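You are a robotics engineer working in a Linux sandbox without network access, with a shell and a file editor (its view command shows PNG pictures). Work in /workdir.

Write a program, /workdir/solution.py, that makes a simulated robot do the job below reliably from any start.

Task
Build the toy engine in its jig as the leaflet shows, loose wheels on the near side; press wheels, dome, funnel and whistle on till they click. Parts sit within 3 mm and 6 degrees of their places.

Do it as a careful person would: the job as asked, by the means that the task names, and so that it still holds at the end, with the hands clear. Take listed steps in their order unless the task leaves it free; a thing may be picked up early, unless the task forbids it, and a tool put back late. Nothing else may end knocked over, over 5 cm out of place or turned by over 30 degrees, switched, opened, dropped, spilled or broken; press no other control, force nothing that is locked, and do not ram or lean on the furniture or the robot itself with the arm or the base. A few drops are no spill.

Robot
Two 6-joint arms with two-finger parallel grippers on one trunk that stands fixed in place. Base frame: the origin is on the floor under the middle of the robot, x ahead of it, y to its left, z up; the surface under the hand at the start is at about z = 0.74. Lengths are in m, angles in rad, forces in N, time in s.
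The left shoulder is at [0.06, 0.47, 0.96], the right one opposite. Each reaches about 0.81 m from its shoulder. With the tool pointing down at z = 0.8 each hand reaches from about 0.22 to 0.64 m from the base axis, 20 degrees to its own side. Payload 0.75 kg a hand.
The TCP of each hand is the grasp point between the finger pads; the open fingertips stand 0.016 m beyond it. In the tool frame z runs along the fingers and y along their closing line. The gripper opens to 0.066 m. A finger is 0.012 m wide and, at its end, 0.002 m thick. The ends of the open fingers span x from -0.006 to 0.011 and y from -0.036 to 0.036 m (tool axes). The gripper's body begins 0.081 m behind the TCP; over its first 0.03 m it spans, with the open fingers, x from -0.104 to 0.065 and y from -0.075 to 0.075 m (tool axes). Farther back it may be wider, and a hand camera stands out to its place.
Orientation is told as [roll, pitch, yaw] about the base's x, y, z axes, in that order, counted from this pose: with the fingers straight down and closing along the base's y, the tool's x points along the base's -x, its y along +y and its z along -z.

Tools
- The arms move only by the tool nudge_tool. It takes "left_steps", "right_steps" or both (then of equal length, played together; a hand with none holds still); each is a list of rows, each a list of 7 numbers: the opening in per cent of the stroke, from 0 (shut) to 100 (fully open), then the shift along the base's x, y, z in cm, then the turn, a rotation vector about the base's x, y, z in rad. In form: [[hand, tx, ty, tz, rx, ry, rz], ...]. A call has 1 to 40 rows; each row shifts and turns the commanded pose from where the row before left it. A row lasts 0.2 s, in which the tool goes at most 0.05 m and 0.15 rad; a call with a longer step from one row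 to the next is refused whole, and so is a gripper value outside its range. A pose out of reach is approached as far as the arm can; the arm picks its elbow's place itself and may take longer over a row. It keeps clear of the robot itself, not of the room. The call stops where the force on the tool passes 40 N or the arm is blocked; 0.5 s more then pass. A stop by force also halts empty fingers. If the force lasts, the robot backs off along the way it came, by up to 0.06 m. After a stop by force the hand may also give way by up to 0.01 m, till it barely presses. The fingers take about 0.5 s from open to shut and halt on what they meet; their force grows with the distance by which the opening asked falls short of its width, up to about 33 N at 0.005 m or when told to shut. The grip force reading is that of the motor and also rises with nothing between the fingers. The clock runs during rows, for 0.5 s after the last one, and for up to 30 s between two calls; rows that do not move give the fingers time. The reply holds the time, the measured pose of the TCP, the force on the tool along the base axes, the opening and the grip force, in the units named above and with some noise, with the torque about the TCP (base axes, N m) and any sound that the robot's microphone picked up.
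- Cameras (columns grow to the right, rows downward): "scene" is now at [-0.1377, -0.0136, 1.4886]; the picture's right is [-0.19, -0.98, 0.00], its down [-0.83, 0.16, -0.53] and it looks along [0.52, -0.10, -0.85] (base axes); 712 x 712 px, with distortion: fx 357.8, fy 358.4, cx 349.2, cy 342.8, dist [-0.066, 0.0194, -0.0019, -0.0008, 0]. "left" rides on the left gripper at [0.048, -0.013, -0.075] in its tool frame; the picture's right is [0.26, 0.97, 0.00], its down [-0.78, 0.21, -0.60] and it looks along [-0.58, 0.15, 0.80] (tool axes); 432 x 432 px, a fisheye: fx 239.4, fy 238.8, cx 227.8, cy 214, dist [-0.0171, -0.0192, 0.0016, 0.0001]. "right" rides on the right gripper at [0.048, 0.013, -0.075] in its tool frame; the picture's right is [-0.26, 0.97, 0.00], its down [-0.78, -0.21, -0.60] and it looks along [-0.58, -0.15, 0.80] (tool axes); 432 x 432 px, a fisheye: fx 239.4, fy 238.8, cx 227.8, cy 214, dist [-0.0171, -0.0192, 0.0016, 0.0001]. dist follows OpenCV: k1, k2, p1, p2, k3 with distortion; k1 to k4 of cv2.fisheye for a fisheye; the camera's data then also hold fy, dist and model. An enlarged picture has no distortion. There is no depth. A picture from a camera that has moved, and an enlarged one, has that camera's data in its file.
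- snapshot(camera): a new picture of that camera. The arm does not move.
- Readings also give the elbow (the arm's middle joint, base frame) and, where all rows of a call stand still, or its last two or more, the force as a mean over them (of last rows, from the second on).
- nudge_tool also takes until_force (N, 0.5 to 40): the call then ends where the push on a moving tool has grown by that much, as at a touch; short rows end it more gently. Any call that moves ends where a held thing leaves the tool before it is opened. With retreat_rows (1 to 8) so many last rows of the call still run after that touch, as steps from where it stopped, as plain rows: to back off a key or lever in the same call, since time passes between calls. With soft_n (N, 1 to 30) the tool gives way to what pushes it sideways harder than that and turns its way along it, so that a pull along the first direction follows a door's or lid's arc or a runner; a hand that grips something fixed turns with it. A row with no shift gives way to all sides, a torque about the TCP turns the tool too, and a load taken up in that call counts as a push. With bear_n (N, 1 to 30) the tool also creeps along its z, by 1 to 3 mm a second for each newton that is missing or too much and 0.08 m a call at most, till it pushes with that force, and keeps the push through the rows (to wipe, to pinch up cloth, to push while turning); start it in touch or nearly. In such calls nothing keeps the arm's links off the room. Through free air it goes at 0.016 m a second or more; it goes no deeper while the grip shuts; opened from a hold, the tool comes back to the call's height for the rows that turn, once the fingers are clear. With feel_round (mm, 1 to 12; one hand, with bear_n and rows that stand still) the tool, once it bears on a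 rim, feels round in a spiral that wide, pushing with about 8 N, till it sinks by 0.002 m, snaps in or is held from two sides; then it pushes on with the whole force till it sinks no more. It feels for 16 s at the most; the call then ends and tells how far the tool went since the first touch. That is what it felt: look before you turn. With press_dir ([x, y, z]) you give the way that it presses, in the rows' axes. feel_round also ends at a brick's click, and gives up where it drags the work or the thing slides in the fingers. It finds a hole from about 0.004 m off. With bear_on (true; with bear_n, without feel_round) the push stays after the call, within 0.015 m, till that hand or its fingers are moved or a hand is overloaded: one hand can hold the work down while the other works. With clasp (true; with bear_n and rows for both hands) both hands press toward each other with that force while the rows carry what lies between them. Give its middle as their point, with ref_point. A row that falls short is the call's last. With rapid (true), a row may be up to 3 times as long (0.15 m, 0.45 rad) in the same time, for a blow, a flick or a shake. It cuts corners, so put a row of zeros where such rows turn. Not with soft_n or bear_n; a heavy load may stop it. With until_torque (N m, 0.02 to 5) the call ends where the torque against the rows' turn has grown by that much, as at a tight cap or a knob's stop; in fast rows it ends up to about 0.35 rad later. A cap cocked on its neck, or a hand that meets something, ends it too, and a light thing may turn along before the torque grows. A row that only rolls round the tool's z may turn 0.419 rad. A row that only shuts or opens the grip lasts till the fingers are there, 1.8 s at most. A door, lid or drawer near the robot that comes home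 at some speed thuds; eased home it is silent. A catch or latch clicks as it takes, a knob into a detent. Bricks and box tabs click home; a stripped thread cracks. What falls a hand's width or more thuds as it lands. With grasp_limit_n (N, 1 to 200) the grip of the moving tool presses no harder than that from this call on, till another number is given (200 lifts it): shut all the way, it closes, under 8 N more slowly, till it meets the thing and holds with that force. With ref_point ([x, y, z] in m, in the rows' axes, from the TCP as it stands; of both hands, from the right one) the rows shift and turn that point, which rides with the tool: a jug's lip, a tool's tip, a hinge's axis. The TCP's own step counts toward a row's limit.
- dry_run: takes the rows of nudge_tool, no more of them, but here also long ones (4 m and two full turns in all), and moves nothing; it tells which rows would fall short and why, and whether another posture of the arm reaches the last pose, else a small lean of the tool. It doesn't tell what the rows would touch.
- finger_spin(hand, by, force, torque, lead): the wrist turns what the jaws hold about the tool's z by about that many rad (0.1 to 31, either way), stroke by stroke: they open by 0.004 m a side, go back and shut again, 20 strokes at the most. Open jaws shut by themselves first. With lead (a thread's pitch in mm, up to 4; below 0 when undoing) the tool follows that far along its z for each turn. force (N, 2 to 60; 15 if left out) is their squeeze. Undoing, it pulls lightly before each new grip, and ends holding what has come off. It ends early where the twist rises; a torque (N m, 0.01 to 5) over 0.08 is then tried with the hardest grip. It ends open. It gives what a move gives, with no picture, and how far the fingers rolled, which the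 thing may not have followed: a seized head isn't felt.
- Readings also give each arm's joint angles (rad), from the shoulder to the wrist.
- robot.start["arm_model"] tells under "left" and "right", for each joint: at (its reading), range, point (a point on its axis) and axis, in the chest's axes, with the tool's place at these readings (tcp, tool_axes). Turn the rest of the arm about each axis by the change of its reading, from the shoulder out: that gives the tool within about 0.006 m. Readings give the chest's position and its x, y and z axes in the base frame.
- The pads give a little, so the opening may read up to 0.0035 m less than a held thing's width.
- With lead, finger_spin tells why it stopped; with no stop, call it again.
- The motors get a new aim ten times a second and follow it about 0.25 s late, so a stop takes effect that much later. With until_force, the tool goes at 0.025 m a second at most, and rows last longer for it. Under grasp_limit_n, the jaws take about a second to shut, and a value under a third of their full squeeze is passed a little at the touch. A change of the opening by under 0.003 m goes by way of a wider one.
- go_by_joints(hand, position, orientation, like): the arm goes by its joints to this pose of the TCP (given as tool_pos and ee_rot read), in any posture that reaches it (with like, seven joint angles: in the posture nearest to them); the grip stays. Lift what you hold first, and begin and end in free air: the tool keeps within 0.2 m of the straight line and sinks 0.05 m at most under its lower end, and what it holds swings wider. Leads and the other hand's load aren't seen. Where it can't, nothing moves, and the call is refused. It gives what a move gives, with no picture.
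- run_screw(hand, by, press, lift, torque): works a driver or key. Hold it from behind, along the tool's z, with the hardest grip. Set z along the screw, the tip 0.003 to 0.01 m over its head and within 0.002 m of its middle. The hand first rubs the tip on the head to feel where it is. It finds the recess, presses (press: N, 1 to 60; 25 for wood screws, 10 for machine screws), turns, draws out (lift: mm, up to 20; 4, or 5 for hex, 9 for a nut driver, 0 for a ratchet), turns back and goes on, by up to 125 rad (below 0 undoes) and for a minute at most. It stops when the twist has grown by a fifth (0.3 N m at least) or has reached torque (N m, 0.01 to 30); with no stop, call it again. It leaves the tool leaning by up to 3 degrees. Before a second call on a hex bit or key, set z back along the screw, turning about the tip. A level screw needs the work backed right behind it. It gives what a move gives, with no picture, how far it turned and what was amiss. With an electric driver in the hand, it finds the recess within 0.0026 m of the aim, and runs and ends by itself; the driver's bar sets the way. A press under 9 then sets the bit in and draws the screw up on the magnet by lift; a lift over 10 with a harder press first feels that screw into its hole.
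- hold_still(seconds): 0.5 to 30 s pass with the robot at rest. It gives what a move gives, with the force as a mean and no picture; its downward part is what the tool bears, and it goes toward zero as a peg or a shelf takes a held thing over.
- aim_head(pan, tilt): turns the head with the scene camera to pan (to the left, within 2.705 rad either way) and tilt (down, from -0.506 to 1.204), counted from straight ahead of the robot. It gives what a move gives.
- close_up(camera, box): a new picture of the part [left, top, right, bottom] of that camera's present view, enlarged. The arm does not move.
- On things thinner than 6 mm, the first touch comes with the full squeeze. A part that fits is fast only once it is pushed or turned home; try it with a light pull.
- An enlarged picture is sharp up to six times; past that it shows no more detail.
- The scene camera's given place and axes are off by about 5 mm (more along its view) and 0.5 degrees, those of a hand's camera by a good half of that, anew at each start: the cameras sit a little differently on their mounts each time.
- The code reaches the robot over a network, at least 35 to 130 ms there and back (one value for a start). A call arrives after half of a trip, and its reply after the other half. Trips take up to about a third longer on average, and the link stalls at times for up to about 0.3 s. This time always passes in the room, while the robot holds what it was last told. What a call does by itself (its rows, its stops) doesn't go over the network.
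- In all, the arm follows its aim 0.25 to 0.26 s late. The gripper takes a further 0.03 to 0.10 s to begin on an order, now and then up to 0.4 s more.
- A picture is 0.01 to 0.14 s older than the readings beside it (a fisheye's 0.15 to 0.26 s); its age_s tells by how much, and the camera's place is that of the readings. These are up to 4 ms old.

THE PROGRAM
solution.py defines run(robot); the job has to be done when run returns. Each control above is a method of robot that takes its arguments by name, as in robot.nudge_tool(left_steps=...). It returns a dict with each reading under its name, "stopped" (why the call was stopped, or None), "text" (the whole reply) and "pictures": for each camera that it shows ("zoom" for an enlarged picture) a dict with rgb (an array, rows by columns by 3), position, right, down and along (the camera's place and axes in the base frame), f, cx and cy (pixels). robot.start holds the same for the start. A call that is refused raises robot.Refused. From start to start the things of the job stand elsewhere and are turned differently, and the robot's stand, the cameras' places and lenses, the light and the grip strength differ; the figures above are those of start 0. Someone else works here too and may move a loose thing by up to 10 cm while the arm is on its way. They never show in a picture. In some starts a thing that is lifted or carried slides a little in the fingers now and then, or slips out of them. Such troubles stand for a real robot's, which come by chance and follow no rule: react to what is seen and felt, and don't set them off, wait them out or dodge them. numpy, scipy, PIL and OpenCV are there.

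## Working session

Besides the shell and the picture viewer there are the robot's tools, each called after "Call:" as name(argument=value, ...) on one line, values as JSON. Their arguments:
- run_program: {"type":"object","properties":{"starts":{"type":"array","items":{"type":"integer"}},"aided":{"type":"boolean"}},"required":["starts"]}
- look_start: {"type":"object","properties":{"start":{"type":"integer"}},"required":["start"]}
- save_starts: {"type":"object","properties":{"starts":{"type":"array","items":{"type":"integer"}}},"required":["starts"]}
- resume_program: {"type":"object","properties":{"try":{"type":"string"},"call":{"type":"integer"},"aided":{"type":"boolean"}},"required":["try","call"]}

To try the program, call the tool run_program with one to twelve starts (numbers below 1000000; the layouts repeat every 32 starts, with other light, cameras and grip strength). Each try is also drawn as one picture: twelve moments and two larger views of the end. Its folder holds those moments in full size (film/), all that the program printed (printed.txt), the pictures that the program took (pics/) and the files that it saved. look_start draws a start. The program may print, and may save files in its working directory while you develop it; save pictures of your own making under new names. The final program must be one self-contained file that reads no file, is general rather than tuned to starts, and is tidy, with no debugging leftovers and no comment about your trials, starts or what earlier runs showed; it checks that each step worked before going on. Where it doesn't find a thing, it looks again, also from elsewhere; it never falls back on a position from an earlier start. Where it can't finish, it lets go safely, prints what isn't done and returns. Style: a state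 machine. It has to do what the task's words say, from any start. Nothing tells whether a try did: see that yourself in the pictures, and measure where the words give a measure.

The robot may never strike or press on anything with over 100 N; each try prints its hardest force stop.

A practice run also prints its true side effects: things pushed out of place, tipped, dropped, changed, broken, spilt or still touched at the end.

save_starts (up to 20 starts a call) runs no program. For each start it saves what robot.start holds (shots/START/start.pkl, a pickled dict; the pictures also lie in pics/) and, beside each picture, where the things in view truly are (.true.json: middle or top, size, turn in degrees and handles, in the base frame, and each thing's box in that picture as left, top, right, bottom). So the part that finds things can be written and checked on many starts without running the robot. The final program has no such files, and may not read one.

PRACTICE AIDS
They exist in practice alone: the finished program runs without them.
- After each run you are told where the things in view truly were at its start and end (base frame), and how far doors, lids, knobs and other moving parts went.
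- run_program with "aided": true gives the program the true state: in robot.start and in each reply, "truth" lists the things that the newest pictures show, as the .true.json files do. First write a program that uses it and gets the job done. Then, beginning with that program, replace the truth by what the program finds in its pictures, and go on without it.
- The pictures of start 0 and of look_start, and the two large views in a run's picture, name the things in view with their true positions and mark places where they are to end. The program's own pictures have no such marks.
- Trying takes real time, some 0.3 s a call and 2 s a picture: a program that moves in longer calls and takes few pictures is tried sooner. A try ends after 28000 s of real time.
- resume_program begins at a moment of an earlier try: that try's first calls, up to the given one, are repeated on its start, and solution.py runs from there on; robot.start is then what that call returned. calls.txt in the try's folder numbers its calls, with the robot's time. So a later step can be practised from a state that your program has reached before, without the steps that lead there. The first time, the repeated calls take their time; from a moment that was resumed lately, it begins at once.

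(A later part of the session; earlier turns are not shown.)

```bash
cd /workdir; sed -n 260,510p src/i_hands.py
```

```text
        for _ in range(3):
            place = pose(-Z * step.short) @ choice.place
            self.travel(load.arm, pose(self.along(offset)) @ place @ load.hold)
            view, _ = self.look()
            if (slide := np.abs(difference(load.hold, choice.grasp.tool) / tolerance(2, 2, 2, 0.04)).max()) < 1:
                break
            planner = Planner(self.world, [load.arm], self.world.bodies(load.thing))
            choices = planner.fits(step, [(load.arm, load.grasp.slid(load.hold))]).ranked(1)
            if not choices and slide > 2:
                raise Trouble(f"the {step.kind.name} has slid too far in the fingers")
            choice = first(choices) or choice
            if norm(difference(pose(-Z * step.short) @ choice.place, place)) < 0.01:
                break
        return view, place

    def fit(self, step, choice):
        """Lowers the part onto the engine, searching a little if it lands on a rim. A cap is then pressed home."""
        load, arm = self.load, self.load.arm
        _, place = self.hover(step, choice, step.aside + Z * (step.catches[0] + 0.012))
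        self.way_out, middle = arm.tool, apply(self.world.jig, (0, step.y, step.place[2, 3]))
        self.link.clicked()
        for x, y, turn in RETRY_OFFSETS:
            seated = self.aim(place, self.along(step.aside) + Z * (step.catches[0] + 0.005))
            target, point = motion(np.r_[self.along(step.aside) + (x, y, 0), 0, 0, turn], middle) @ seated, apply(inv(seated), middle)
            if self.lower(step, target, point):
                break
            arm.relax()
            arm.advance(shifted(arm.tool, Z * (step.catches[0] + arm.miss(target, point)[2])), point, Z, 0, 5 * MM, 8 * MM, gain=0.3)
        else:
            raise Trouble(f"{step} does not go in")
        if step.kind in CAPS:
            load.thing.home = self.press(arm, apply(inv(load.hold), load.thing.kind.middle))
        if step.kind is AXLE:
            self.rest_axle(seated)
        self.let_go(relaxed=step.kind is not AXLE)
        load.thing.pose, load.thing.step = place, step

    def aim(self, place, offset):
        """Holds the part at an offset from its place and looks. Gives the hand's pose that would seat it."""
        load = self.load
        for _ in range(3):
            load.arm.glide(pose(offset) @ place @ load.hold)
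            hold = load.hold
            seat = self.look(place)[1]
            if (np.abs(difference(load.hold, hold)) < tolerance(3, 3, 3, 0.04)).all():
                return seat @ load.hold
        raise Trouble(f"the {load.thing.kind.name} keeps sliding in the fingers")

    def lower(self, step, target, point):
        """Goes down past each catch in short strides, easing off where the part binds. Tells whether it got past them all."""
        arm = self.load.arm

        def height():
            return -arm.miss(target, point)[2]

        def slide(end, gain, free=False):
            for stride in (4 * MM if step.kind is ROOF else 8 * MM, 3 * MM, 3 * MM):
                if arm.advance(target, point, -Z, end, stride, 8 * MM, gain):
                    if free:
                        arm.anchor()
                    return True
                nearly = height() < end + 2 * MM
                arm.relax()
                if nearly:
                    return True
            return False

        def past(catch, gain=0.7):
            return arm.advance(target, point, -Z, max(catch - 5 * MM, step.short), 2 * MM, 4 * MM, gain) or height() < catch - 3.5 * MM

        for catch in step.catches:
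            if not slide(catch + 2.5 * MM, 0.7, free=catch == step.catches[0] or step.kind is AXLE):
                return False
            arm.settle(shifted(target, Z * (catch + 2 * MM)), tolerance(0.5, 0.5, 2, 0.008), point, tries=3)
            if not (past(catch) or step.kind is KEEPER and arm.rub(point, self.along(Y * 1 * MM)) and past(catch, gain=0)):
                return False
        if step.kind is AXLE:
            return slide(3 * MM, 0.3)
        if down := slide(max(3 * MM, step.short), 0.3):
            arm.advance(target, point, -Z, step.short or -1.5 * MM, 1.5 * MM, 2.5 * MM, gain=0)
        return down or step.kind is not KEEPER

    def rest_axle(self, level):
        """An axle only just balances in its slot: its wheel end is laid down first, and drawn lightly against the chassis."""
        arm, across = self.load.arm, self.along(Y)
        dipped = motion(np.r_[Z * 1 * MM - across * (arm.miss(level, PADS)[:3] @ across), across * 3 * DEG], apply(level, PADS)) @ level
        arm.glide(shifted(dipped, self.along(np.array([2.5, 0, 1]) * MM)))
        if arm.advance(dipped, PADS, self.along(-X), 0.4 * MM, 1.5 * MM, 4 * MM, gain=0.5):
            arm.advance(dipped, PADS, self.along(-X), -2.5 * MM, 1.2 * MM, 1.8 * MM, gain=0.5)

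    def press(self, arm, point):
        """Bears down harder and harder. Tells whether something has clicked."""
        for force in (5, 9, 14, 20):
            arm.bear(-Z * force, point)
            if self.link.clicked():
                return True
        return False

    def thread(self, step, choice):
        """Slides the wheel onto its axle, which is watched through the wheel's hole, and levels the two."""
        load, arm, axle = self.load, self.load.arm, self.world.in_line(AXLE, step)
        view, place = self.hover(step, choice, np.array([-0.025, 0, 0.042]))
        seen = self.eyes.sight_axle(self.eyes.enlarged(arm.hand, view, apply(axle.pose, Z * 0.06), 0.016), axle, 0.4)
        turn, way = rot(turn_between(place[:3, 2], axle.pose[:3, 2])) @ place[:3, :3], -axle.pose[:3, 2]

        def miss(distance=0.0):
            """What the hand has to do to hold the wheel's face in line with the axle, at a distance before its end."""
            return arm.miss(pose(apply(axle.pose, Z * (AXLE.height + distance)), turn) @ load.hold, hub)

        def aside():
            return miss()[:3] - way * (miss()[:3] @ way)

        hub, fine = inv(load.hold)[:3, 3], tolerance(0.6, 0.2, 0.2, 0.005)
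        self.way_out = pose(apply(axle.pose, Z * (AXLE.height + 0.018)), turn) @ load.hold
        arm.glide(shifted(self.way_out, way * 4 * MM))
        arm.settle(shifted(self.way_out, way * 9 * MM), tolerance(2, 1, 1, 0.015), hub, tries=4)
        for looks, allowed in enumerate(np.linspace(0.5, 1.4, 10) * MM):
            held, shows = self.eyes.sight_through_wheel(load, axle, (0.2, 0.8, 1.2))
            seen, hub = seen or shows, inv(load.hold)[:3, 3]
            if (left := miss()[:3] @ way) < 3.5 * MM and norm(aside()) < allowed and held and seen:
                break
            if looks > 2 and not seen:
                raise Trouble(f"the axle for {step} does not show")
            arm.steer(miss(max(left - 4 * MM, 2.3 * MM)), hub, fine)
        else:
            raise Trouble(f"{step} does not line up with its axle")
        start, stride, depth, axle.astray = axle.middle, left + 2.5 * MM, -left, True
        for _ in range(6):
            arm.steer(np.r_[0.7 * aside(), 0, 0, 0], hub, fine, way * stride)
            if depth < 1 * MM and norm(aside()) > 2.6 * MM:
                raise Trouble(f"{step} has missed its axle")
            self.eyes.sight_through_wheel(load, axle, (1.0, 0.4, 0.4))
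            depth, stride = -miss()[:3] @ way, 2.3 * MM
            if depth > 7 * MM or (axle.middle - start) @ way > 4.5 * MM or (place - load.place)[:3, 3] @ way < 2.5 * MM:
                break
        if depth < 4.5 * MM:
            raise Trouble(f"{step} does not go onto its axle")
        start = arm.tool
        end = pose(self.along(np.array([-0.8 * MM, (load.place - place)[:3, 3] @ self.along(Y), 0.5 * MM]))) @ place @ load.hold
        for share in (0.5, 1):
            arm.steer(arm.miss(stepped(start, difference(end, start) * share), hub), hub, fine)
        self.let_go()
        load.thing.pose, load.thing.step, axle.pose, axle.astray = place, step, self.world.jig @ axle.step.place, False

    def poke(self, thing, hub, radius, stroke):
        """Pushes a part toward its place with the shut fingers, and stays there. Tells how far short they came to rest."""
        thing.pose = self.world.jig @ thing.step.place
        choice = Planner(self.world, self.arms, self.world.bodies(thing)).pokes(thing, apply(thing.pose, hub), radius, stroke)
        if not choice:
            return None
        arm, start = choice.arm, shifted(choice.tool, -stroke)
        self.travel(arm, shifted(start, Z * 0.025))
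        self.way_out = arm.tool
        self.eyes.sight_engine(arm, self.eyes.hand_view(arm), without=thing)
        arm.glide(shifted(start, Z * 5 * MM))
        arm.settle(start, tolerance(1.5, 1.5, 1, 0.03), PADS, tries=3)
        arm.advance(choice.tool, PADS, unit(stroke), -5 * MM, 3 * MM, 4.5 * MM)
        return arm.miss(choice.tool, PADS)[:3] @ unit(stroke)

    def push_flush(self, axle):
        """Pushes an axle in till its fixed wheel lies against the chassis."""
        stroke, axle.astray = 0.017 if axle.astray else 0.011, False
        if self.poke(axle, np.zeros(3), 0.015, self.along(-X * stroke)) is not None:
            self.out.relax()
            self.out.shift(self.along(X * 4 * MM))
            self.withdraw()

    def push_down(self, thing):
        """Pushes a part down from above, beside the peg if that stands out of it. A keeper that hangs on a wheel is worked off it."""
        top = Z * thing.kind.height + X * 0.013 * (thing.kind in (SMOKEBOX, CAB, ROOF))
        high = max(0, thing.middle[2] - apply(self.world.jig @ thing.step.place, thing.kind.middle)[2])
        self.link.clicked()
        if (short := self.poke(thing, top, 0, -Z * (high + 8 * MM))) is None:
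            raise Trouble(f"no hand can get at {thing.step} to press it")
        thing.home = self.press(self.out, PADS) if thing.kind in CAPS else abs(short) < 2.5 * MM
        if thing.kind is KEEPER and short > 2.5 * MM:
            strokes = np.sin(np.linspace(0, 2 * np.pi, 13)) * 6 * MM * (-1) ** thing.presses
            self.out.wipe([shifted(self.out.tool, self.along(X * stroke)) for stroke in strokes], -Z * 7, PADS)
        self.out.relax()
        self.withdraw()
        if short < -3.5 * MM and not thing.home:
            self.world.things.remove(thing)
            raise Trouble(f"the fingers do not feel {thing.step}")

    def pinch(self, wheel):
        """Presses a wheel onto its axle: one fingertip bears on the far wheel's tread while the other closes on the hub."""
        world, axle = self.world, self.world.in_line(AXLE, wheel.step)
        others = [body for thing in world.things if thing not in (wheel, axle) for body in thing.bodies]
        choice = Planner(world, self.arms, world.fixtures() + [Body(JIG, world.jig)] + others).pinches(wheel.step)
        if not choice:
            raise Trouble(f"no hand can get at {wheel.step} to press it")
        arm, outward, tip = choice.arm, choice.place[:3, 2], inv(choice.grasp.tool)[:3, 3]
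        astride = shifted(choice.tool, self.along(-X * 4 * MM))
        self.travel(arm, shifted(astride, outward * 0.028), opening=FULL_GAP)
        self.way_out = arm.tool
        arm.settle(shifted(astride, outward * 0.028), tolerance(1, 2, 2, 0.02), tip, tries=2)
        arm.advance(astride, tip, -outward, 7 * MM, 5 * MM, 5 * MM)
        view = self.eyes.hand_view(arm)
        self.eyes.sight_engine(arm, view)
        wheel.pose = world.jig @ shifted(wheel.step.place, -X * 2 * MM)
        if not self.eyes.locate(view, wheel, spread_of((2 * MM, 0.4 * MM, 0.4 * MM), 0), 0.5):
            raise Trouble(f"{wheel.step} does not show")
        hub = apply(inv(world.jig) @ wheel.pose, Z * WHEEL.height)[0]
        target = shifted(choice.tool, self.along(X * (hub + 0.0372)))
        arm.settle(shifted(target, outward * 3 * MM), tolerance(0.5, 1, 1, 0.01), tip)
        arm.settle(shifted(target, outward * 0.5 * MM), tolerance(0.4, 0.8, 0.5, 0.01), tip)
        clicked = self.squeeze(arm, target, tip, outward)
        arm.relax()
        arm.set_gap(FULL_GAP)
        self.withdraw()
        wheel.home = axle.home = clicked or self.link.clicked()
        if wheel.home:
            wheel.pose = world.jig @ wheel.step.place

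    def squeeze(self, arm, target, tip, outward):
        """Bears on the tread, dragging the fingertip so that it keeps its place, and closes. Tells whether it has clicked."""
        def strayed(way):
            return (apply(arm.tool, tip * (1, arm.gap / FULL_GAP, 1)) - apply(target, tip)) @ way / MM

        def on_tread():
            return strayed(outward) > -4 and -3.5 < strayed(far) < 4

        self.link.clicked()
        far, opening = self.along(X), arm.gap - 7.5 * MM
        for bearing, drag in ((2.5, 0), (5, 2.5), (8, 4.5), (12, 4.5), (16, 4.5)):
            if strayed(outward) < -4:
                return False
            arm.bear(-outward * bearing - far * np.clip(drag + 1.5 * strayed(far), -3, min(bearing, 9)), tip)
        for grip, bearing, push in ((12, 16, 0), (12, 21, 2), (16, 21, 2)):
            for action in (functools.partial(arm.set_gap, opening, grip), functools.partial(arm.bear, -outward * bearing + far * push, tip)):
                if on_tread():
                    action()
                if self.link.clicked():
                    return True
        return False

    def inspect(self, thing):
        """Checks, with the hand that has just let go, that a part is on the engine, and whether it is right down."""
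        view, level = self.eyes.hand_view(self.out), thing.middle[2]
        self.eyes.sight_engine(self.out, view, without=thing)
        if not (thing.home or self.eyes.sight_seated(view, thing)):
            raise Trouble(f"{thing.step} does not show in its place")
        if thing.kind not in (AXLE, WHEEL, *CAPS):
            thing.home = thing.middle[2] < level + 2.5 * MM
        if thing.home:
            thing.pose = self.world.jig @ thing.step.place
```

```bash
cd /workdir; cat src/c_parts.py; cat src/f_world.py
```

```text
# ----------------------------------------------------------------------------- the engine's parts

TABLE = 0.74
SLOTS = (52, 0, -52)
AXLE_HEIGHT = 33


def jig_shape():
    """The jig with the chassis in it. The engine runs along y, with the tall peg at the plus end."""
    outline = [(-119, 22), (119, 22), (119, 38), (102, 38), (102, 58)]
    for y in SLOTS:
        outline += [(y + 8, 58), (y + 8, 39), (y + 5.5, 39), (y + 5.5, 28),
                    (y - 5.5, 28), (y - 5.5, 39), (y - 8, 39), (y - 8, 58)]
    shape = Shape().prism(outline + [(-102, 58), (-102, 38), (-119, 38)], (-20, 20), solid=False)
    shape.slab((-20, 20), (-119, 119), (0, 22)).box((-20, 20), (-119, 119), (22, 28))
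    for lower, upper in (((-119, -57.5), (-102, -60)), ((-46.5, -5.5), (-44, -8)),
                         ((5.5, 46.5), (8, 44)), ((57.5, 119), (60, 102))):
        shape.box((-20, 20), lower, (27, 38)).box((-20, 20), upper, (37, 58))
    for y, top in ((78, 154), (26, 97.6), (-26, 122.2), (-78, 122.2)):
        shape.lathe([(5, 57), (5, top - 2.2), (3.5, top)], (0, y))
    for end in (1, -1):
        shape.lathe([(3.9, 37), (3.9, 51), (2.6, 53)], (0, end * 110.5))
        shape.slab((-30.1, 30.1), sorted((end * 120, end * 150)), (0, 31)).mark(circle(2.9, 31.3, (0, end * 135.3)), Z)
        for side in (1, -1):
            shape.slab(sorted((side * 21, side * 30.1)), sorted((end * 95, end * 119)), (0, 31))
    return shape


def drum_shape(length, holes):
    """A lying cylinder, flat at the top and the bottom."""
    angles = np.linspace(-1, 1, 9) * np.arcsin(22 / 25)
    side = 25 * np.c_[np.cos(angles), np.sin(angles)]
    return Shape().prism(np.r_[side, -side] + (0, 22), (-length / 2, length / 2)).holes(5.5, holes, 0, 44)


def cab_shape():
    shape = Shape().slab((-26, 26), (-26, 26), (0, 66), corner=2).holes(5.5, [(0, 0)], 0, 66)
    window = circle(11.2, 26, (0, 46.5))[:, [2, 0, 1]]
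    for quarter in range(4):
        turn = rot(Z * quarter * np.pi / 2)
        shape.mark(window @ turn.T, turn @ X)
    return shape


def wheel_shape():
    return Shape().lathe([(20, 0), (22, 2), (22, 10), (20, 12)])


WHEEL_FACE = Shape().holes(9.5, [(0, 0)], 0, 12).holes(5.2, [(0, 0)], 0, 12)


class Grip:
    """Where the pads can close on a part, in mm: on a point that the fingertips pass by depth.

    A band of two heights in place of the point's z lets the fingertips go down to the band's far end."""

    def __init__(self, point, closing, width, depth, cost=0.0):
        self.across, self.band = np.array(point[:2]) * MM, np.atleast_1d(point[2]) * MM
        self.closing, self.width, self.depth, self.cost = closing, width * MM, depth * MM, cost

    def point(self, lean):
        below = self.depth * abs(np.cos(lean)) + 5.5 * MM * abs(np.sin(lean))
        if len(self.band) == 1 or abs(np.cos(lean)) < 0.3:
            return np.r_[self.across, self.band.mean()]
        return np.r_[self.across, self.band[0] + below if np.cos(lean) > 0 else self.band[1] - below]


class Kind:
    """A kind of part, as it stands upright on the origin.

    turns: in how many turns about z it looks the same (0 for round parts); flips: whether also upside down.
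    sides: the directions that can point down once it has fallen over; props: more of them if it leans on something."""

    def __init__(self, name, pieces, turns, flips, grips, sides, props=()):
        self.name, self.pieces, self.round, self.flips, self.grips = name, pieces, turns == 0, flips, grips
        self.colour = pieces[0][1]
        self.corners = np.concatenate([corners for shape, _ in pieces for corners in shape.corners])
        self.height = self.corners[:, 2].max()
        self.middle = Z * self.height / 2
        self.turns = turns or 24
        self.symmetries = np.array([pose(rotation=rot(Z * 2 * np.pi * k / self.turns)) for k in range(self.turns)])
        if flips:
            self.symmetries = np.r_[self.symmetries, self.symmetries @ pose(Z * self.height, rot(X * np.pi))]
        self.lies = [self.resting(pose(rotation=rot(turn_between(unit(side + 1e-6 * X), -Z)))) for side in (-Z, *sides, *props)]
        self.rests = self.lies[:1 + len(sides)]

    def resting(self, place):
        """The same turn, with the middle above the origin and the lowest point on it."""
        return shifted(place, -np.r_[apply(place, self.middle)[:2], apply(place, self.corners)[:, 2].min()])

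    def bodies(self, place):
        return [Body(shape, place, colour) for shape, colour in self.pieces]


AXLE = Kind("axle", [(wheel_shape(), "red"),
                     (Shape().lathe([(5, 11), (5, 54), (4, 54.01), (4, 65), (3, 66)], pieces=[(0, 1), (2, 4)]), "wood")],
            0, False, [Grip((0, 0, 65), Y, 8, 4), Grip((0, 0, 40), Y, 10, 5)], [X + 0.32 * Z], [X - 0.3 * Z, X - Z, X - 2.5 * Z])
WHEEL = Kind("wheel", [(wheel_shape().holes(9.5, [(0, 0)], 0, 12).holes(5, [(0, 0)], 0, 12), "red")],
             0, False, [Grip((0, 0, (2.5, 9.5)), Y, 44, 4)], [X], [X - 0.6 * Z, X - 2.5 * Z])
KEEPER = Kind("keeper", [(Shape().slab((-7.4, 7.4), (-19.8, 19.8), (0, 18.8), corner=0.6, bevel=0.6), "walnut")], 2, True,
              [Grip((0, 0, (11, 19)), Y, 39.6, 2), Grip((0, 0, 10), Y, 39.6, 3), Grip((0, 0, 10), X, 14.8, 3)]
              + [Grip((0, y, (11, 19)), X, 14.8, 2, abs(y) / 40) for y in (0, 12, -12)], [X, Y])
BEAM = Kind("buffer beam", [(Shape().slab((-8, 8), (-29, 29), (0, 19.6), corner=1.5).holes(4.4, [(0, 0)], 0, 19.6), "yellow")], 2, True,
            [Grip((0, 0, 10), Y, 58, 3)] + [Grip((0, y, 10), X, 16, 2, abs(y) / 25) for y in (0, 26, -26)], [X, Y])
PLATE = Kind("footplate", [(Shape().slab((-120, 120), (-29, 29), (0, 10), corner=3)
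                            .holes(5.5, [(x, 0) for x in (-78, -26, 26, 78)], 0, 10), "walnut")], 2, True,
             [Grip((x, 0, (2, 8)), Y, 58, 3, (x / 40) ** 2) for x in (0, 20, -20, 40, -40, 65, -65, 95, -95)], [Y])
BOILER = Kind("boiler", [(drum_shape(102, [(-26, 0), (26, 0)]), "green")], 2, True,
              [Grip((x, 0, 22), Y, 50, 8, (x / 45) ** 2) for x in (0, 20, -20, 38, -38)], [X, Y])
SMOKEBOX = Kind("smokebox", [(drum_shape(52, [(0, 0)]), "black")], 2, True, [Grip((0, 0, 22), Y, 50, 8), Grip((0, 0, 26), X, 52, 3)], [X, Y])
CAB = Kind("cab", [(cab_shape(), "blue")], 4, False, [Grip((0, 0, z), Y, 52, 3) for z in (33, 52)], [X, Z])
ROOF = Kind("roof", [(Shape().lathe([(29, 0), (29, 6), (12, 10)]).holes(5.5, [(0, 0)], 0, 10), "white")],
            0, False, [Grip((0, 0, (1.6, 7)), Y, 58, 3)], [X, Z])
WHISTLE = Kind("whistle", [(Shape().lathe([(9.8, 0), (9.8, 13), (5, 15), (5, 19), (7.5, 21), (7.5, 22), (3, 27)],
                                          pieces=[(0, 2), (3, 6)]), "red")],
               0, False, [Grip((0, 0, (2.5, 12)), Y, 19.6, 4)], [X])
DOME = Kind("dome", [(Shape().lathe([(14, 0), (14, 12), (13.2, 15.5), (11.6, 18.7), (9.2, 21.4), (5, 23.4), (1, 24)]), "yellow")],
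            0, False, [Grip((0, 0, (2.5, 13)), Y, 28, 4)], [X, Z])
FUNNEL = Kind("funnel", [(Shape().lathe([(11.5, 0), (11.2, 11), (10, 24), (16.8, 38), (16.8, 42)], pieces=[(0, 2), (2, 4)]), "black")],
              0, False, [Grip((0, 0, 39), Y, 33.6, 5), Grip((0, 0, (3, 14)), Y, 23, 4)], [X - 0.14 * Z, Z])
CAPS = (DOME, FUNNEL, WHISTLE)


class Step:
    """One part's place in the jig's frame, in mm, with its turn in quarters.

    catches: how far from that place it meets a peg or a rim on its way in. It keeps aside
    by so much on that way, and it is let go short of its place."""

    def __init__(self, kind, position, turn, catches, aside=0 * X, short=0):
        self.kind, self.place, self.aside = kind, pose(np.array(position) * MM, rot(turn * np.pi / 2)), aside * MM
        self.catches, self.short, self.entry = np.array(catches) * MM, short * MM, -X if kind is WHEEL else Z
        self.y = self.place[1, 3]

    def __str__(self):
        return f"the {self.kind.name} at {self.y / MM:+.0f} mm"


STEPS = ([Step(AXLE, (32, y, AXLE_HEIGHT), -Y, [47, 11], aside=2.5 * X) for y in SLOTS]
         + [Step(WHEEL, (-22, y, AXLE_HEIGHT), -Y, [12]) for y in sorted(SLOTS, key=abs)]
         + [Step(KEEPER, (0, y, 39), Z, [19], short=9.5) for y in SLOTS]
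         + [Step(BEAM, (0, y, 38), Z, [20, 15], aside=0.8 * np.sign(y) * Y) for y in (110.5, -110.5)]
         + [Step(PLATE, (0, 0, 58), Z, [96, 64.2, 39.6]), Step(BOILER, (0, 0, 68), Z, [54.2, 29.6]),
            Step(SMOKEBOX, (0, -78, 68), Z, [54.2, 44]), Step(CAB, (0, 78, 68), Z, [86, 44]), Step(ROOF, (0, 78, 134), Z, [20]),
            Step(DOME, (0, -26, 112), Z, [10.2]), Step(FUNNEL, (0, -78, 112), Z, [10.2]), Step(WHISTLE, (0, 78, 144), Z, [10])])


def last_step(kind):
    return [step for step in STEPS if step.kind is kind][-1]


JIG = jig_shape()
LEAFLET = Shape().loft([np.array([(lean, -210, z), (back, -210, z), (back, 210, z), (lean, 210, z)])
                        for lean, back, z in ((0, 170, 0), (160, 170, 255))])
APRON = Shape().box((-160, 60), (-110, 110), (0, 30))
STAND = Shape().box((-400, 185), (-700, 700), (740, 840))


# ----------------------------------------------------------------------------- the hand's shape

FULL_GAP = 0.066
PAD_MIDDLE, FINGERTIP = 3.4 * MM, 15.5 * MM
PADS = np.array([PAD_MIDDLE, 0, FINGERTIP])


def finger_shape(side):
    """One finger, with the end of its pad at y = 0. The pads lean together toward the tips."""
    levels = [(-74, -22, 18, 8, 31), (-50, -27, 29, 6.5, 30), (-30, -18.7, 17.4, 4.84, 22.2), (15.5, -1.6, 8.5, 0, 1.45)]
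    rings = [np.array([(x0, side * y0, z), (x1, side * y0, z), (x1, side * y1, z), (x0, side * y1, z)])[::side]
             for z, x0, x1, y0, y1 in levels]
    shape = Shape().loft(rings[2:])
    shape.keep_edges(shape.ends[:, :, 2].max(1) > 0)
    return shape.solid(rings[1:3]).solid(rings[:2])


def palm_shape():
    """The rail, the two camera housings and the wrist."""
    shape = Shape().box((-24, 22), (-75, 75), (-103, -73)).box((20, 66), (-25, 25), (-94, -72))
    shape.solid([(x, y, z) for y in (-23, 23) for x, z in ((-20, -100), (-63, -112), (-103, -95), (-113, -118), (-74, -138), (-20, -138))])
    return shape.box((-24, 24), (-34, 34), (-230, -100))


FINGERS = {side: finger_shape(side) for side in (1, -1)}
PALM = palm_shape()


def finger_bodies(tool, gap):
    return [Body(shape, tool @ pose(Y * side * gap / 2), "black", margin=0.9 * MM) for side, shape in FINGERS.items()]


# ----------------------------------------------------------------------------- the table

class Thing:
    """One part, where it is believed to be.

    On the engine it has the step that put it there, and it is home once it has clicked or is known to be right down.
    An axle is astray once it has been pushed back in its slot; a pushed part has not been seen since it was dragged or raked."""

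    def __init__(self, kind, place, step=None):
        self.kind, self.pose, self.step, self.relays, self.presses = kind, place, step, 0, 0
        self.home = self.astray = self.pushed = False

    @property
    def bodies(self):
        return self.kind.bodies(self.pose)

    @property
    def middle(self):
        return apply(self.pose, self.kind.middle)

    @property
    def upright(self):
        return (abs(self.pose[2, 2]) if self.kind.flips else self.pose[2, 2]) > 0.95

    @property
    def propped(self):
        """Whether it lies as it only can when it leans on something."""
        ups = (self.pose @ self.kind.symmetries)[:, 2, :3]
        return max((ups @ rest[2, :3]).max() for rest in self.kind.rests) < (0.99 if self.kind.round else 0.998)

    def doubt(self, shift, height, turn):
        """Its likely motions on the table; one that leans may also tilt."""
        tilt = turn * self.propped
        return spread_of((shift, shift, max(height, 0.01 * tilt)), (tilt, tilt, 0 if self.kind.round and self.upright and not tilt else turn))


class World:
    """The jig, the leaflet and the parts that have been found. Ghosts are finds that a closer look has not borne out."""

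    def __init__(self):
        self.jig, self.leaflet, self.things, self.ghosts = None, None, [], []

    def fixtures(self):
        leaflet = [] if self.leaflet is None else [Body(LEAFLET, self.leaflet, "white")]
        return [Body(STAND, np.eye(4), "black")] + leaflet

    def engine(self, without=None):
        return [Body(JIG, self.jig, "wood")] + [body for thing in self.things if thing.step and thing is not without
                                                for body in thing.bodies]

    def engine_before(self, step):
        """The engine as it will stand when a step's turn has come."""
        return [Body(JIG, self.jig, "wood")] + [body for done in STEPS[:STEPS.index(step)] for body in done.kind.bodies(self.jig @ done.place)]

    def part_of(self, step):
        return next((thing for thing in self.things if thing.step is step), None)

    def in_line(self, kind, step):
        """The part of a kind that is on the engine in line with a step's place."""
        return first(thing for thing in self.things if thing.kind is kind and thing.step and thing.step.y == step.y)

    @property
    def next_step(self):
        return next(filter(self.lacks, STEPS), None)

    def lacks(self, step):
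        return self.part_of(step) is None

    def loose_things(self):
        return [thing for thing in self.things if not thing.step]

    def unsecured(self):
        """The parts on the engine that are not home yet, axles last."""
        return sorted((thing for thing in self.things if thing.step and not thing.home), key=lambda thing: (thing.kind is AXLE, abs(thing.step.y)))

    def loose(self, without=None):
        return [body for thing in self.loose_things() if thing is not without for body in thing.bodies]

    def bodies(self, without=None):
        return self.fixtures() + self.engine(without) + self.loose(without)

    def missing(self):
        """The kinds of the parts that have not been found, one entry a part."""
        return list((Counter(step.kind for step in STEPS) - Counter(thing.kind for thing in self.things)).elements())

    def level(self):
        """Puts the loose parts right on the table; close looks leave them a little above or below it."""
        for thing in self.loose_things():
            thing.pose = shifted(thing.pose, Z * (TABLE - apply(thing.pose, thing.kind.corners)[:, 2].min()))

    def forget(self, thing):
        self.things.remove(thing)
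        self.ghosts.append(thing)

    def believes(self, thing):
        """Whether a find is within the arms' reach, and not where the like of it has proved false twice."""
        return (min(norm((thing.middle - shoulder)[:2]) for shoulder in SHOULDERS.values()) < 0.85
                and sum(ghost.kind is thing.kind and norm(ghost.middle - thing.middle) < 0.015 for ghost in self.ghosts) < 2)

    def mat_points(self):
        return self.jig[:3, 3] + np.mgrid[-0.2:0.2:0.008, -0.55:0.55:0.008, 0:1].reshape(3, -1).T


class Ground:
    """Views from one eye, laid flat on a stretch of the table, in which parts are found by their colours."""

    STEP = 1.5 * MM

    def __init__(self, views, low, high, known):
        self.views, self.eye, self.low = views, views[0].eye, np.asarray(low, float)
        rows, columns = np.mgrid[low[0]:high[0]:self.STEP, low[1]:high[1]:self.STEP]
        grid = np.stack([rows, columns, np.full(rows.shape, TABLE)], -1)
        self.open = np.zeros(rows.shape, np.uint8)
        self.chances = {colour: np.zeros(rows.shape, np.float32) for colour in COLOURS[1:]}
        for view in views:
            pixels = view.project(grid)
            fresh = view.shows(pixels, 2) & (self.open == 0)
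            self.open[fresh] = 1
            for colour, chance in self.chances.items():
                chance[fresh] = sample(view.chance(colour), pixels[fresh])
        self.guesses = {}
        self.cover(known)

    def cells(self, points):
        """The column and row on which the eye sees each point."""
        drop = np.maximum(self.eye[2] - points[:, 2:], 0.01)
        return ((self.eye + (points - self.eye) * (self.eye[2] - TABLE) / drop)[:, :2] - self.low)[:, ::-1] / self.STEP

    def paint(self, canvas, body, value, origin=(0, 0)):
        for corners in body.shape.corners:
            outline = cv2.convexHull(((self.cells(apply(body.pose, corners)) - origin) * 8).round().astype(np.int32))
            cv2.fillConvexPoly(canvas, outline, value, shift=3)

    def cover(self, bodies):
        """Leaves out what these bodies hide."""
        hidden = np.zeros_like(self.open)
        for body in bodies:
            self.paint(hidden, body, 1)
        self.open &= 1 - cv2.dilate(hidden, np.ones((3, 3), np.uint8))

    def hidden(self, thing):
        """Whether most of a part would not show."""
        mask = np.zeros_like(self.open)
        for body in thing.bodies:
            self.paint(mask, body, 1)
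        return (mask & self.open).sum() <= 0.5 * mask.sum()

    def patches(self, colour):
        mask = cv2.morphologyEx((self.chances[colour] > 0.5) * self.open, cv2.MORPH_OPEN, np.ones((3, 3), np.uint8))
        return [tuple(stats) for stats in cv2.connectedComponentsWithStats(mask)[2][1:] if 35 < stats[4] < 30000]

    def fit(self, kind, place, patch):
        """Slides the part's silhouette over a patch. Gives the area explained, its share of the whole, and the pose."""
        cells = self.cells(apply(place, kind.corners))
        origin = np.floor(cells.min(0)) - 4
        labels = np.zeros((np.ceil(cells.max(0)) + 5 - origin).astype(int)[::-1], np.uint8)
        for label, body in enumerate(kind.bodies(place), 1):
            self.paint(labels, body, label, origin)
        around = cv2.dilate(labels, np.ones((7, 7), np.uint8)).astype(bool) & (labels == 0)
        margin = np.maximum(np.array(labels.shape[::-1]) - patch[2:4], 0) + 5
        corner, size = np.array(patch[:2]) - margin, np.array(patch[2:4]) + 2 * margin

        def window(image):
            return cv2.warpAffine(image, np.c_[np.eye(2), -corner], tuple(map(int, size)), flags=cv2.INTER_NEAREST)

        def slide(image, template):
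            return cv2.matchTemplate(image, template.astype(np.float32), cv2.TM_CCORR)

        seen = window(self.open).astype(np.float32)
        gain = -slide(seen * window(self.chances[kind.colour]), around)
        for label, (_, colour) in enumerate(kind.pieces, 1):
            gain += slide(seen * (1.7 * window(self.chances[colour]) - 0.7), labels == label)
        _, best, _, at = cv2.minMaxLoc(gain)
        share = best / max(slide(seen, labels > 0)[at[::-1]], 0.5 * np.count_nonzero(labels))
        nearer = 1 - kind.height / 2 / (self.eye[2] - TABLE)
        return best, share, shifted(place, np.r_[(corner + at - origin)[::-1] * self.STEP * nearer, 0])

    def guess(self, kind, patch, fallen):
        """The best fit to a patch for each way that the part can lie, the best first; standing is likelier."""
        if (kind, patch, fallen) not in self.guesses:
            centre = np.r_[self.low + (np.array(patch[:2]) + np.array(patch[2:4]) / 2)[::-1] * self.STEP, TABLE]
            centre[:2] += (self.eye - centre)[:2] * kind.height / 2 / (self.eye[2] - TABLE)
            count = 6 if kind is CAB else 30 if kind is PLATE else 12
            upright, fits = [0] if kind.round else np.arange(count) * 2 * np.pi / kind.turns / count, []
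            for k, lie in enumerate(kind.lies if fallen else kind.lies[:1]):
                places = [pose(centre, rot(Z * yaw)) @ lie for yaw in (np.arange(24) * np.pi / 12 if k else upright)]
                area, share, place = self.fit(kind, max((self.fit(kind, place, patch) for place in places), key=lambda fit: fit[0])[2], patch)
                fits.append((area * (0.9 if k else 1), share, place))
            self.guesses[kind, patch, fallen] = sorted(fits, key=lambda fit: -fit[0])
        return self.guesses[kind, patch, fallen]

    def match(self, thing, hiders):
        views = [view for view in self.views if view.shows(view.project(thing.middle), -20)]
        return Match(views or self.views, thing.bodies, hiders, thing.middle, thing.doubt(3 * MM, 0, 0.1))

    def confirms(self, thing, hiders):
        """Whether a part still lies where it was."""
        match = self.match(thing, hiders)
        return match.score > 0.62 and np.abs(match.amounts).max() < 2.5

    def find(self, kinds, hiders, fallen, believes):
        """The parts of these kinds that show, best explained first, each confirmed by its edges."""
        kinds, found, refused = list(kinds), [], set()
        while True:
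            guesses = [(*self.guess(kind, patch, fallen)[0][:2], kind, patch) for kind in dict.fromkeys(kinds)
                       for patch in self.patches(kind.colour) if (kind, patch) not in refused]
            guesses = [guess for guess in guesses if guess[1] > 0.3]
            if not guesses:
                return found
            most, _, kind, patch = max(guesses, key=lambda guess: guess[0] * guess[1])
            things = [Thing(kind, place) for area, _, place in self.guess(kind, patch, fallen) if area > 0.6 * most]
            matches = [(self.match(thing, hiders + [body for other in found for body in other.bodies]), thing) for thing in things]
            match, thing = max(matches, key=lambda pair: pair[0].score + 0.06 * pair[1].upright - 0.06 * pair[1].propped)
            if match.score < 0.62 or not believes(thing):
                refused.add((kind, patch))
                continue
            thing.pose = match.motion @ thing.pose
            found.append(thing)
            kinds.remove(kind)
            self.cover(thing.bodies)
```

```bash
cd /workdir; cat src/h_eyes.py; cat dev/ed.py; cat tmp/l8.py
```

```text
# ----------------------------------------------------------------------------- seeing

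class Bore:
    """A wheel seen so closely that it hides everything but what shows through its hole."""

    colour, margin = "wood", 0.0

    def __init__(self, place):
        self.pose = place

    def hides(self, eye, points, skin=0):
        eye, points = apply(inv(self.pose), eye), apply(inv(self.pose), points)
        crossings = [eye + (points - eye) * ((depth - eye[2]) / (points - eye)[:, 2:]).clip(0, 1) for depth in (0.7 * MM, 11.3 * MM)]
        return np.linalg.norm(np.array(crossings)[..., :2], axis=-1).max(0) > 4.15 * MM


class Eyes:
    """Keeps the world up to date with the head camera and the hands' cameras."""

    def __init__(self, link, world):
        self.link, self.world, self.mats = link, world, {hand: [] for hand in HANDS}

    def head_view(self):
        view = View(self.link.call("snapshot", camera="scene")["pictures"]["scene"])
        view.balance(self.world.mat_points())
        return view

    def enlarged(self, camera, whole, point, radius):
        """A camera's enlarged view of a ball about a point."""
        half = np.clip(whole.focal[0] * radius / norm(point - whole.eye), 36, whole.size.min() / 2)
        u, v = whole.project(point).clip(half, whole.size - half)
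        box = [int(u - half), int(v - half), int(u + half), int(v + half)]
        view = View(self.link.call("close_up", camera=camera, box=box)["pictures"]["zoom"])
        view.pose, view.mat, view.fingers = whole.pose @ inv(whole.given) @ view.pose, whole.mat, whole.fingers
        if camera == "scene":
            view.balance(self.world.mat_points(), whole.mat)
        return view

    def find_jig(self):
        """Finds the jig where the head looks, and the leaflet behind it. Tells whether the jig was there."""
        world, ahead = self.world, 0.7 * self.link.readings["head pan, tilt"][0]
        world.jig = pose((0.48, ahead, TABLE))
        whole = self.head_view()
        for offset in (0, 0.08, -0.08, 0.18, -0.18):
            world.jig = pose((0.48, ahead + offset, TABLE))
            world.jig = Match([whole], world.engine(), [], world.jig[:3, 3], spread_of((0.05, 0.05, 0), (0, 0, 0.03))).motion @ world.jig
            close = self.enlarged("scene", whole, world.jig[:3, 3] + Z * 0.05, 0.19)
            match = Match([close], world.engine(), [], world.jig[:3, 3], spread_of((0.005, 0.005, 0), (0, 0, 0.02)))
            if match.score > 0.6:
                world.jig = match.motion @ world.jig
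                break
        else:
            return False
        guesses = [shifted(world.jig, np.array([x, y, 0])) for x in (0.2, 0.3) for y in (-0.07, 0.07)]
        matches = [(Match([whole], [Body(LEAFLET, guess, "white")], world.engine(), guess[:3, 3],
                          spread_of((0.04, 0.04, 0), (0, 0, 0.15))), guess) for guess in guesses]
        match, guess = max(matches, key=lambda pair: pair[0].score)
        world.leaflet = match.motion @ guess
        return True

    def survey(self, fallen):
        """Checks each loose part with the head camera, and looks for those that are not where they were."""
        world, whole, jig = self.world, self.head_view(), self.world.jig[:3, 3]
        views = [self.enlarged("scene", whole, np.array([x, jig[1] + y, TABLE]), radius)
                 for x, radius in ((0.63, 0.25), (0.36, 0.26)) for y in (0, 0.38, -0.38)]
        ground = Ground(views, jig[:2] - (0.245, 0.62), jig[:2] + (0.37, 0.62), world.fixtures() + world.engine())
        unseen = [thing for thing in world.loose_things() if ground.hidden(thing)]
        gone = [thing for thing in world.loose_things() if thing not in unseen and not ground.confirms(thing, world.bodies(thing))]
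        world.things = [thing for thing in world.things if thing not in gone + unseen]
        ground.cover(world.loose())
        for thing in ground.find(world.missing(), world.bodies(), fallen, world.believes):
            thing.relays = max([other.relays for other in gone if other.kind is thing.kind], default=0)
            if not any(other.kind is thing.kind and norm(other.middle - thing.middle) < 0.025 for other in unseen):
                world.things.append(thing)
        for thing in unseen:
            if thing.kind in world.missing() and all(norm(thing.middle - other.middle) > 0.02 for other in world.things):
                world.things.append(thing)

    def engine_view(self):
        """The head camera's enlarged view of the engine, laid onto the jig."""
        world = self.world
        view = self.enlarged("scene", self.head_view(), world.jig[:3, 3] + Z * 0.07, 0.15)
        match = Match([view], world.engine()[:1], world.engine()[1:] + world.loose(), world.jig[:3, 3] + Z * 0.04, spread_of(4 * MM, 0.008))
        if match.score > 0.5:
            view.pose = inv(match.motion) @ view.pose
        return view

    def hand_view(self, arm):
        self.link.call("hold_still", seconds=0.5)
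        arm.read()
        view = View(self.link.call("snapshot", camera=arm.hand)["pictures"][arm.hand])
        view.ride(arm)
        if len(self.mats[arm.hand]) < 7:
            view.balance(self.world.mat_points())
            self.mats[arm.hand].append(view.mat)
        view.balance(self.world.mat_points(), np.median(self.mats[arm.hand], 0))
        return view

    def sight_engine(self, arm, view, without=None):
        """Matches the engine and learns from it. Gives the motion from where it is believed to be to where it is seen."""
        doubt = 2 * arm.calibration.camera_doubt(arm.hand, arm.q) + np.diag(np.repeat([0.8 * MM, 0.003], 3) ** 2)
        match = Match([view], self.world.engine(without), view.fingers + self.world.loose() + (without.bodies if without else []),
                      view.eye, np.linalg.cholesky(doubt))
        if match.score < 0.55 or match.count < 40:
            return None
        seen = inv(match.motion) @ view.pose
        arm.calibration.add_sighting(arm.hand, arm.q, seen, match.covariance)
        view.ride(arm)
        return view.pose @ inv(seen)

    @staticmethod
    def sight_fingers(arm, view):
        """Learns the camera's mount from how it sees the fingers."""
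        view.pose = arm.calibration.mount(arm.hand)
        match = Match([view], finger_bodies(np.eye(4), arm.gap), [], view.eye, spread_of(3 * MM, 0.005))
        if match.score > 0.6:
            arm.calibration.add_mount(arm.hand, inv(match.motion) @ view.pose, match.covariance)

    def locate(self, view, thing, spread, least=0.62, farthest=np.inf):
        """Matches a part where it is believed to be. Tells whether it shows there."""
        match = Match([view], thing.bodies, view.fingers + self.world.bodies(thing), thing.middle, spread)
        if match.score < least or match.count < 12 or np.abs(match.amounts).max() > farthest:
            return False
        thing.pose = match.motion @ thing.pose
        return True

    def sight_seated(self, view, thing):
        """Matches a part on the engine, in its place or short of it. Tells whether it shows."""
        if thing.kind is AXLE:
            return self.sight_axle(view, thing, 0.55)
        place, entry = self.world.jig @ thing.step.place, self.world.jig[:3, :3] @ thing.step.entry
        spreads = ([((2, 0.6, 0.8), 0), ((3, 1, 1.5), (0, 0.1, 0.06))] if thing.kind is WHEEL
                   else [((1.3, 0.8, 1.5), 0), ((1.3, 0.8, 7), 0)])
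        seen = any(self.locate(view, thing, spread_of(np.array(shift) * MM, turn), 0.6, farthest=5) for shift, turn in spreads)
        thing.pose = shifted(place, entry * (entry @ (thing.middle - apply(place, thing.kind.middle))))
        return seen

    def confirm(self, arm, whole, thing):
        """Whether a hand's view from above shows a part about where it is believed to be."""
        self.sight_engine(arm, whole, without=thing)
        view = self.enlarged(arm.hand, whole, thing.middle, 0.03 + np.ptp(thing.kind.corners, axis=0).max() / 2)
        if not thing.step:
            return self.locate_loose(arm, view, thing, 4 * MM, 0.05) or self.refind(whole, thing)
        return self.sight_axle(view, thing, 0.6, rough=True) if thing.kind is AXLE else self.sight_seated(view, thing)

    def locate_loose(self, arm, view, thing, shift, turn):
        height = np.sqrt(arm.calibration.camera_doubt(arm.hand, arm.q)[2, 2] + (0.5 * MM) ** 2)
        return self.locate(view, thing, thing.doubt(shift, height, turn))

    def search(self, view, point, radius, kinds, fallen, without=None):
        """The parts of some kinds that a hand's view shows about a point, beside those that are known."""
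        known = view.fingers + self.world.bodies(without)
        return Ground([view], point[:2] - radius, point[:2] + radius, known).find(kinds, known, fallen, self.world.believes)

    def refind(self, view, thing):
        """Searches for a loose part around where it was believed to be. Tells whether it shows."""
        for found in self.search(view, thing.middle, 0.14, [thing.kind], True, without=thing):
            thing.pose = found.pose
            return True
        return False

    def sight_held(self, view, load, doubt=1.0, wary=False):
        """Matches the part in the fingers, as it was taken or as it has slid since. Tells how well it shows.

        When wary, nothing but a plain slide changes the hold."""
        tool, kind = load.arm.tool, load.thing.kind
        place = tool @ inv(load.taken)

        def match(slide, swing, tilt):
            spread = np.kron(np.eye(2), tool[:3, :3]) @ spread_of((slide, 0.4 * MM, slide), (tilt, swing, tilt))
            if kind is AXLE:
                spread[:3] -= 0.9 * np.outer(place[:3, 2], place[:3, 2]) @ spread[:3]
            return Match([view], kind.bodies(place), view.fingers + self.world.bodies(load.thing),
                         apply(tool, (PAD_MIDDLE, 0, FINGERTIP - 3 * MM)), spread, plain=kind is AXLE)

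        sure, best = 0.55 if kind is AXLE else 0.78, match(*np.array([0.5 * MM, 0.008, 0.005]) * doubt)
        if best.score < (0.55 if wary else 0.85):
            slid = max((match(*sizes) for sizes in ((1.5 * MM, 0.03, 0.015), (5 * MM, 0.2, 0.02))), key=lambda option: option.score)
            if slid.score > max(0.88 if wary else sure, best.score + 0.15):
                best, load.taken, wary = slid, inv(slid.motion @ place) @ tool, False
        if best.score > sure and not wary:
            load.hold = inv(best.motion @ place) @ tool
        return best.score

    def sight_axle(self, view, axle, least, rough=False):
        """Matches an axle in its slot, where it tips over the chassis' far edge: its shaft, or roughly by its wheel. Tells whether it shows."""
        motions = np.array([[0.6 * MM, 0, 0, 0, 0, 0], [0.7 * MM, 0, 0, 0, 0.045, 0], [0, 0.4 * MM, 0, 0, 0, 0],
                            [0, 0, 0, 0, 0, 0.01], [0, 0, 0.2 * MM, 0, 0, 0]]).T * (2.5 if rough else 1)
        match = Match([view], axle.bodies if rough else axle.bodies[1:], view.fingers + self.world.bodies(axle),
                      apply(self.world.jig, (0.02, axle.step.y, 0.028)), np.kron(np.eye(2), self.world.jig[:3, :3]) @ motions, plain=not rough)
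        if match.score > least:
            axle.pose = match.motion @ axle.pose
        return match.score > least

    def sight_through_wheel(self, load, axle, doubts):
        """Matches the held wheel's hole and the axle's end that shows in it. Tells of each whether it was there."""
        def sight_hole():
            hole = Match([view], [Body(WHEEL_FACE, load.place, "red")], [], load.place[:3, 3], spread_of(0.6 * MM, 0), plain=True)
            if hole.score > 0.5:
                load.hold = inv(hole.motion @ load.place) @ load.arm.tool
            return hole.score > 0.5

        whole = self.hand_view(load.arm)
        view = self.enlarged(load.arm.hand, whole, apply(load.place, WHEEL.middle), 0.013)
        held = sight_hole() or (self.sight_held(whole, load) > 0.8) | sight_hole()
        x, y, depth = apply(inv(load.place) @ axle.pose, Z * AXLE.height)
        place = shifted(axle.pose, load.place[:3, :3] @ (-x, -y, 0) * (depth > 0))
        end = Match([view], AXLE.bodies(place)[1:], [Bore(load.place)], apply(place, Z * AXLE.height),
                    np.kron(np.eye(2), self.world.jig[:3, :3]) @ spread_of(np.array(doubts) * MM, 0), plain=True)
        if held and end.score > 0.4:
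            axle.pose = end.motion @ place
        return held, held and end.score > 0.4


def sub(path,old,new,count=1):
    p='/workdir/src/'+[f for f in __import__('os').listdir('/workdir/src') if f.startswith(path)][0] if '/' not in path else path
    s=open(p).read()
    assert s.count(old)>=1,('missing',path,old[:60])
    assert count!=1 or s.count(old)==1,('ambiguous',path,old[:60])
    open(p,'w').write(s.replace(old,new))
def method(path,name,new,indent=4):
    """replaces (or with new='' removes) a def"""
    import re,os
    p='/workdir/src/'+[f for f in os.listdir('/workdir/src') if f.startswith(path)][0]
    s=open(p).read(); pad=' '*indent
    m=list(re.finditer(r'^%sdef %s\(.*\n(?:(?:%s .*)?\n)*'%(pad,name,pad),s,flags=re.M)); assert len(m)==1,(name,len(m)); m=m[0]
    tail='\n'*(len(m.group())-len(m.group().rstrip('\n')))
    open(p,'w').write(s[:m.start()]+(new.strip('\n')+tail if new else '')+s[m.end():])
exec(open('/workdir/dev/st.py').read())
job=state('060_start8',98); w=job.world; t=min((t for t in w.things if t.kind is BEAM),key=lambda t:norm(t.middle-w.jig[:3,3]))
print(mm(apply(inv(w.jig),t.middle)), (inv(w.jig)@t.pose)[:2,:2])
pl=Planner(w,job.arms,w.fixtures()+w.engine()); p0=t.pose; print('room',pl.room(BEAM,p0))
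for dx in (0,6,12):
  for dy in (-110,-100,-90,-80,-70,-55,-40,20):
    t.pose=shifted(p0,w.jig[:3,:3]@np.array([dx,dy,0])*MM); f=pl.fetches(t).ranked(1)
    print(dx,dy,'%.1f'%pl.picks(BEAM,t.pose).least(),[(round(c.cost,1),c.grasp.width,(w.jig[:3,:3].T@c.tool[:3,2]).round(2)) for c in f])
```

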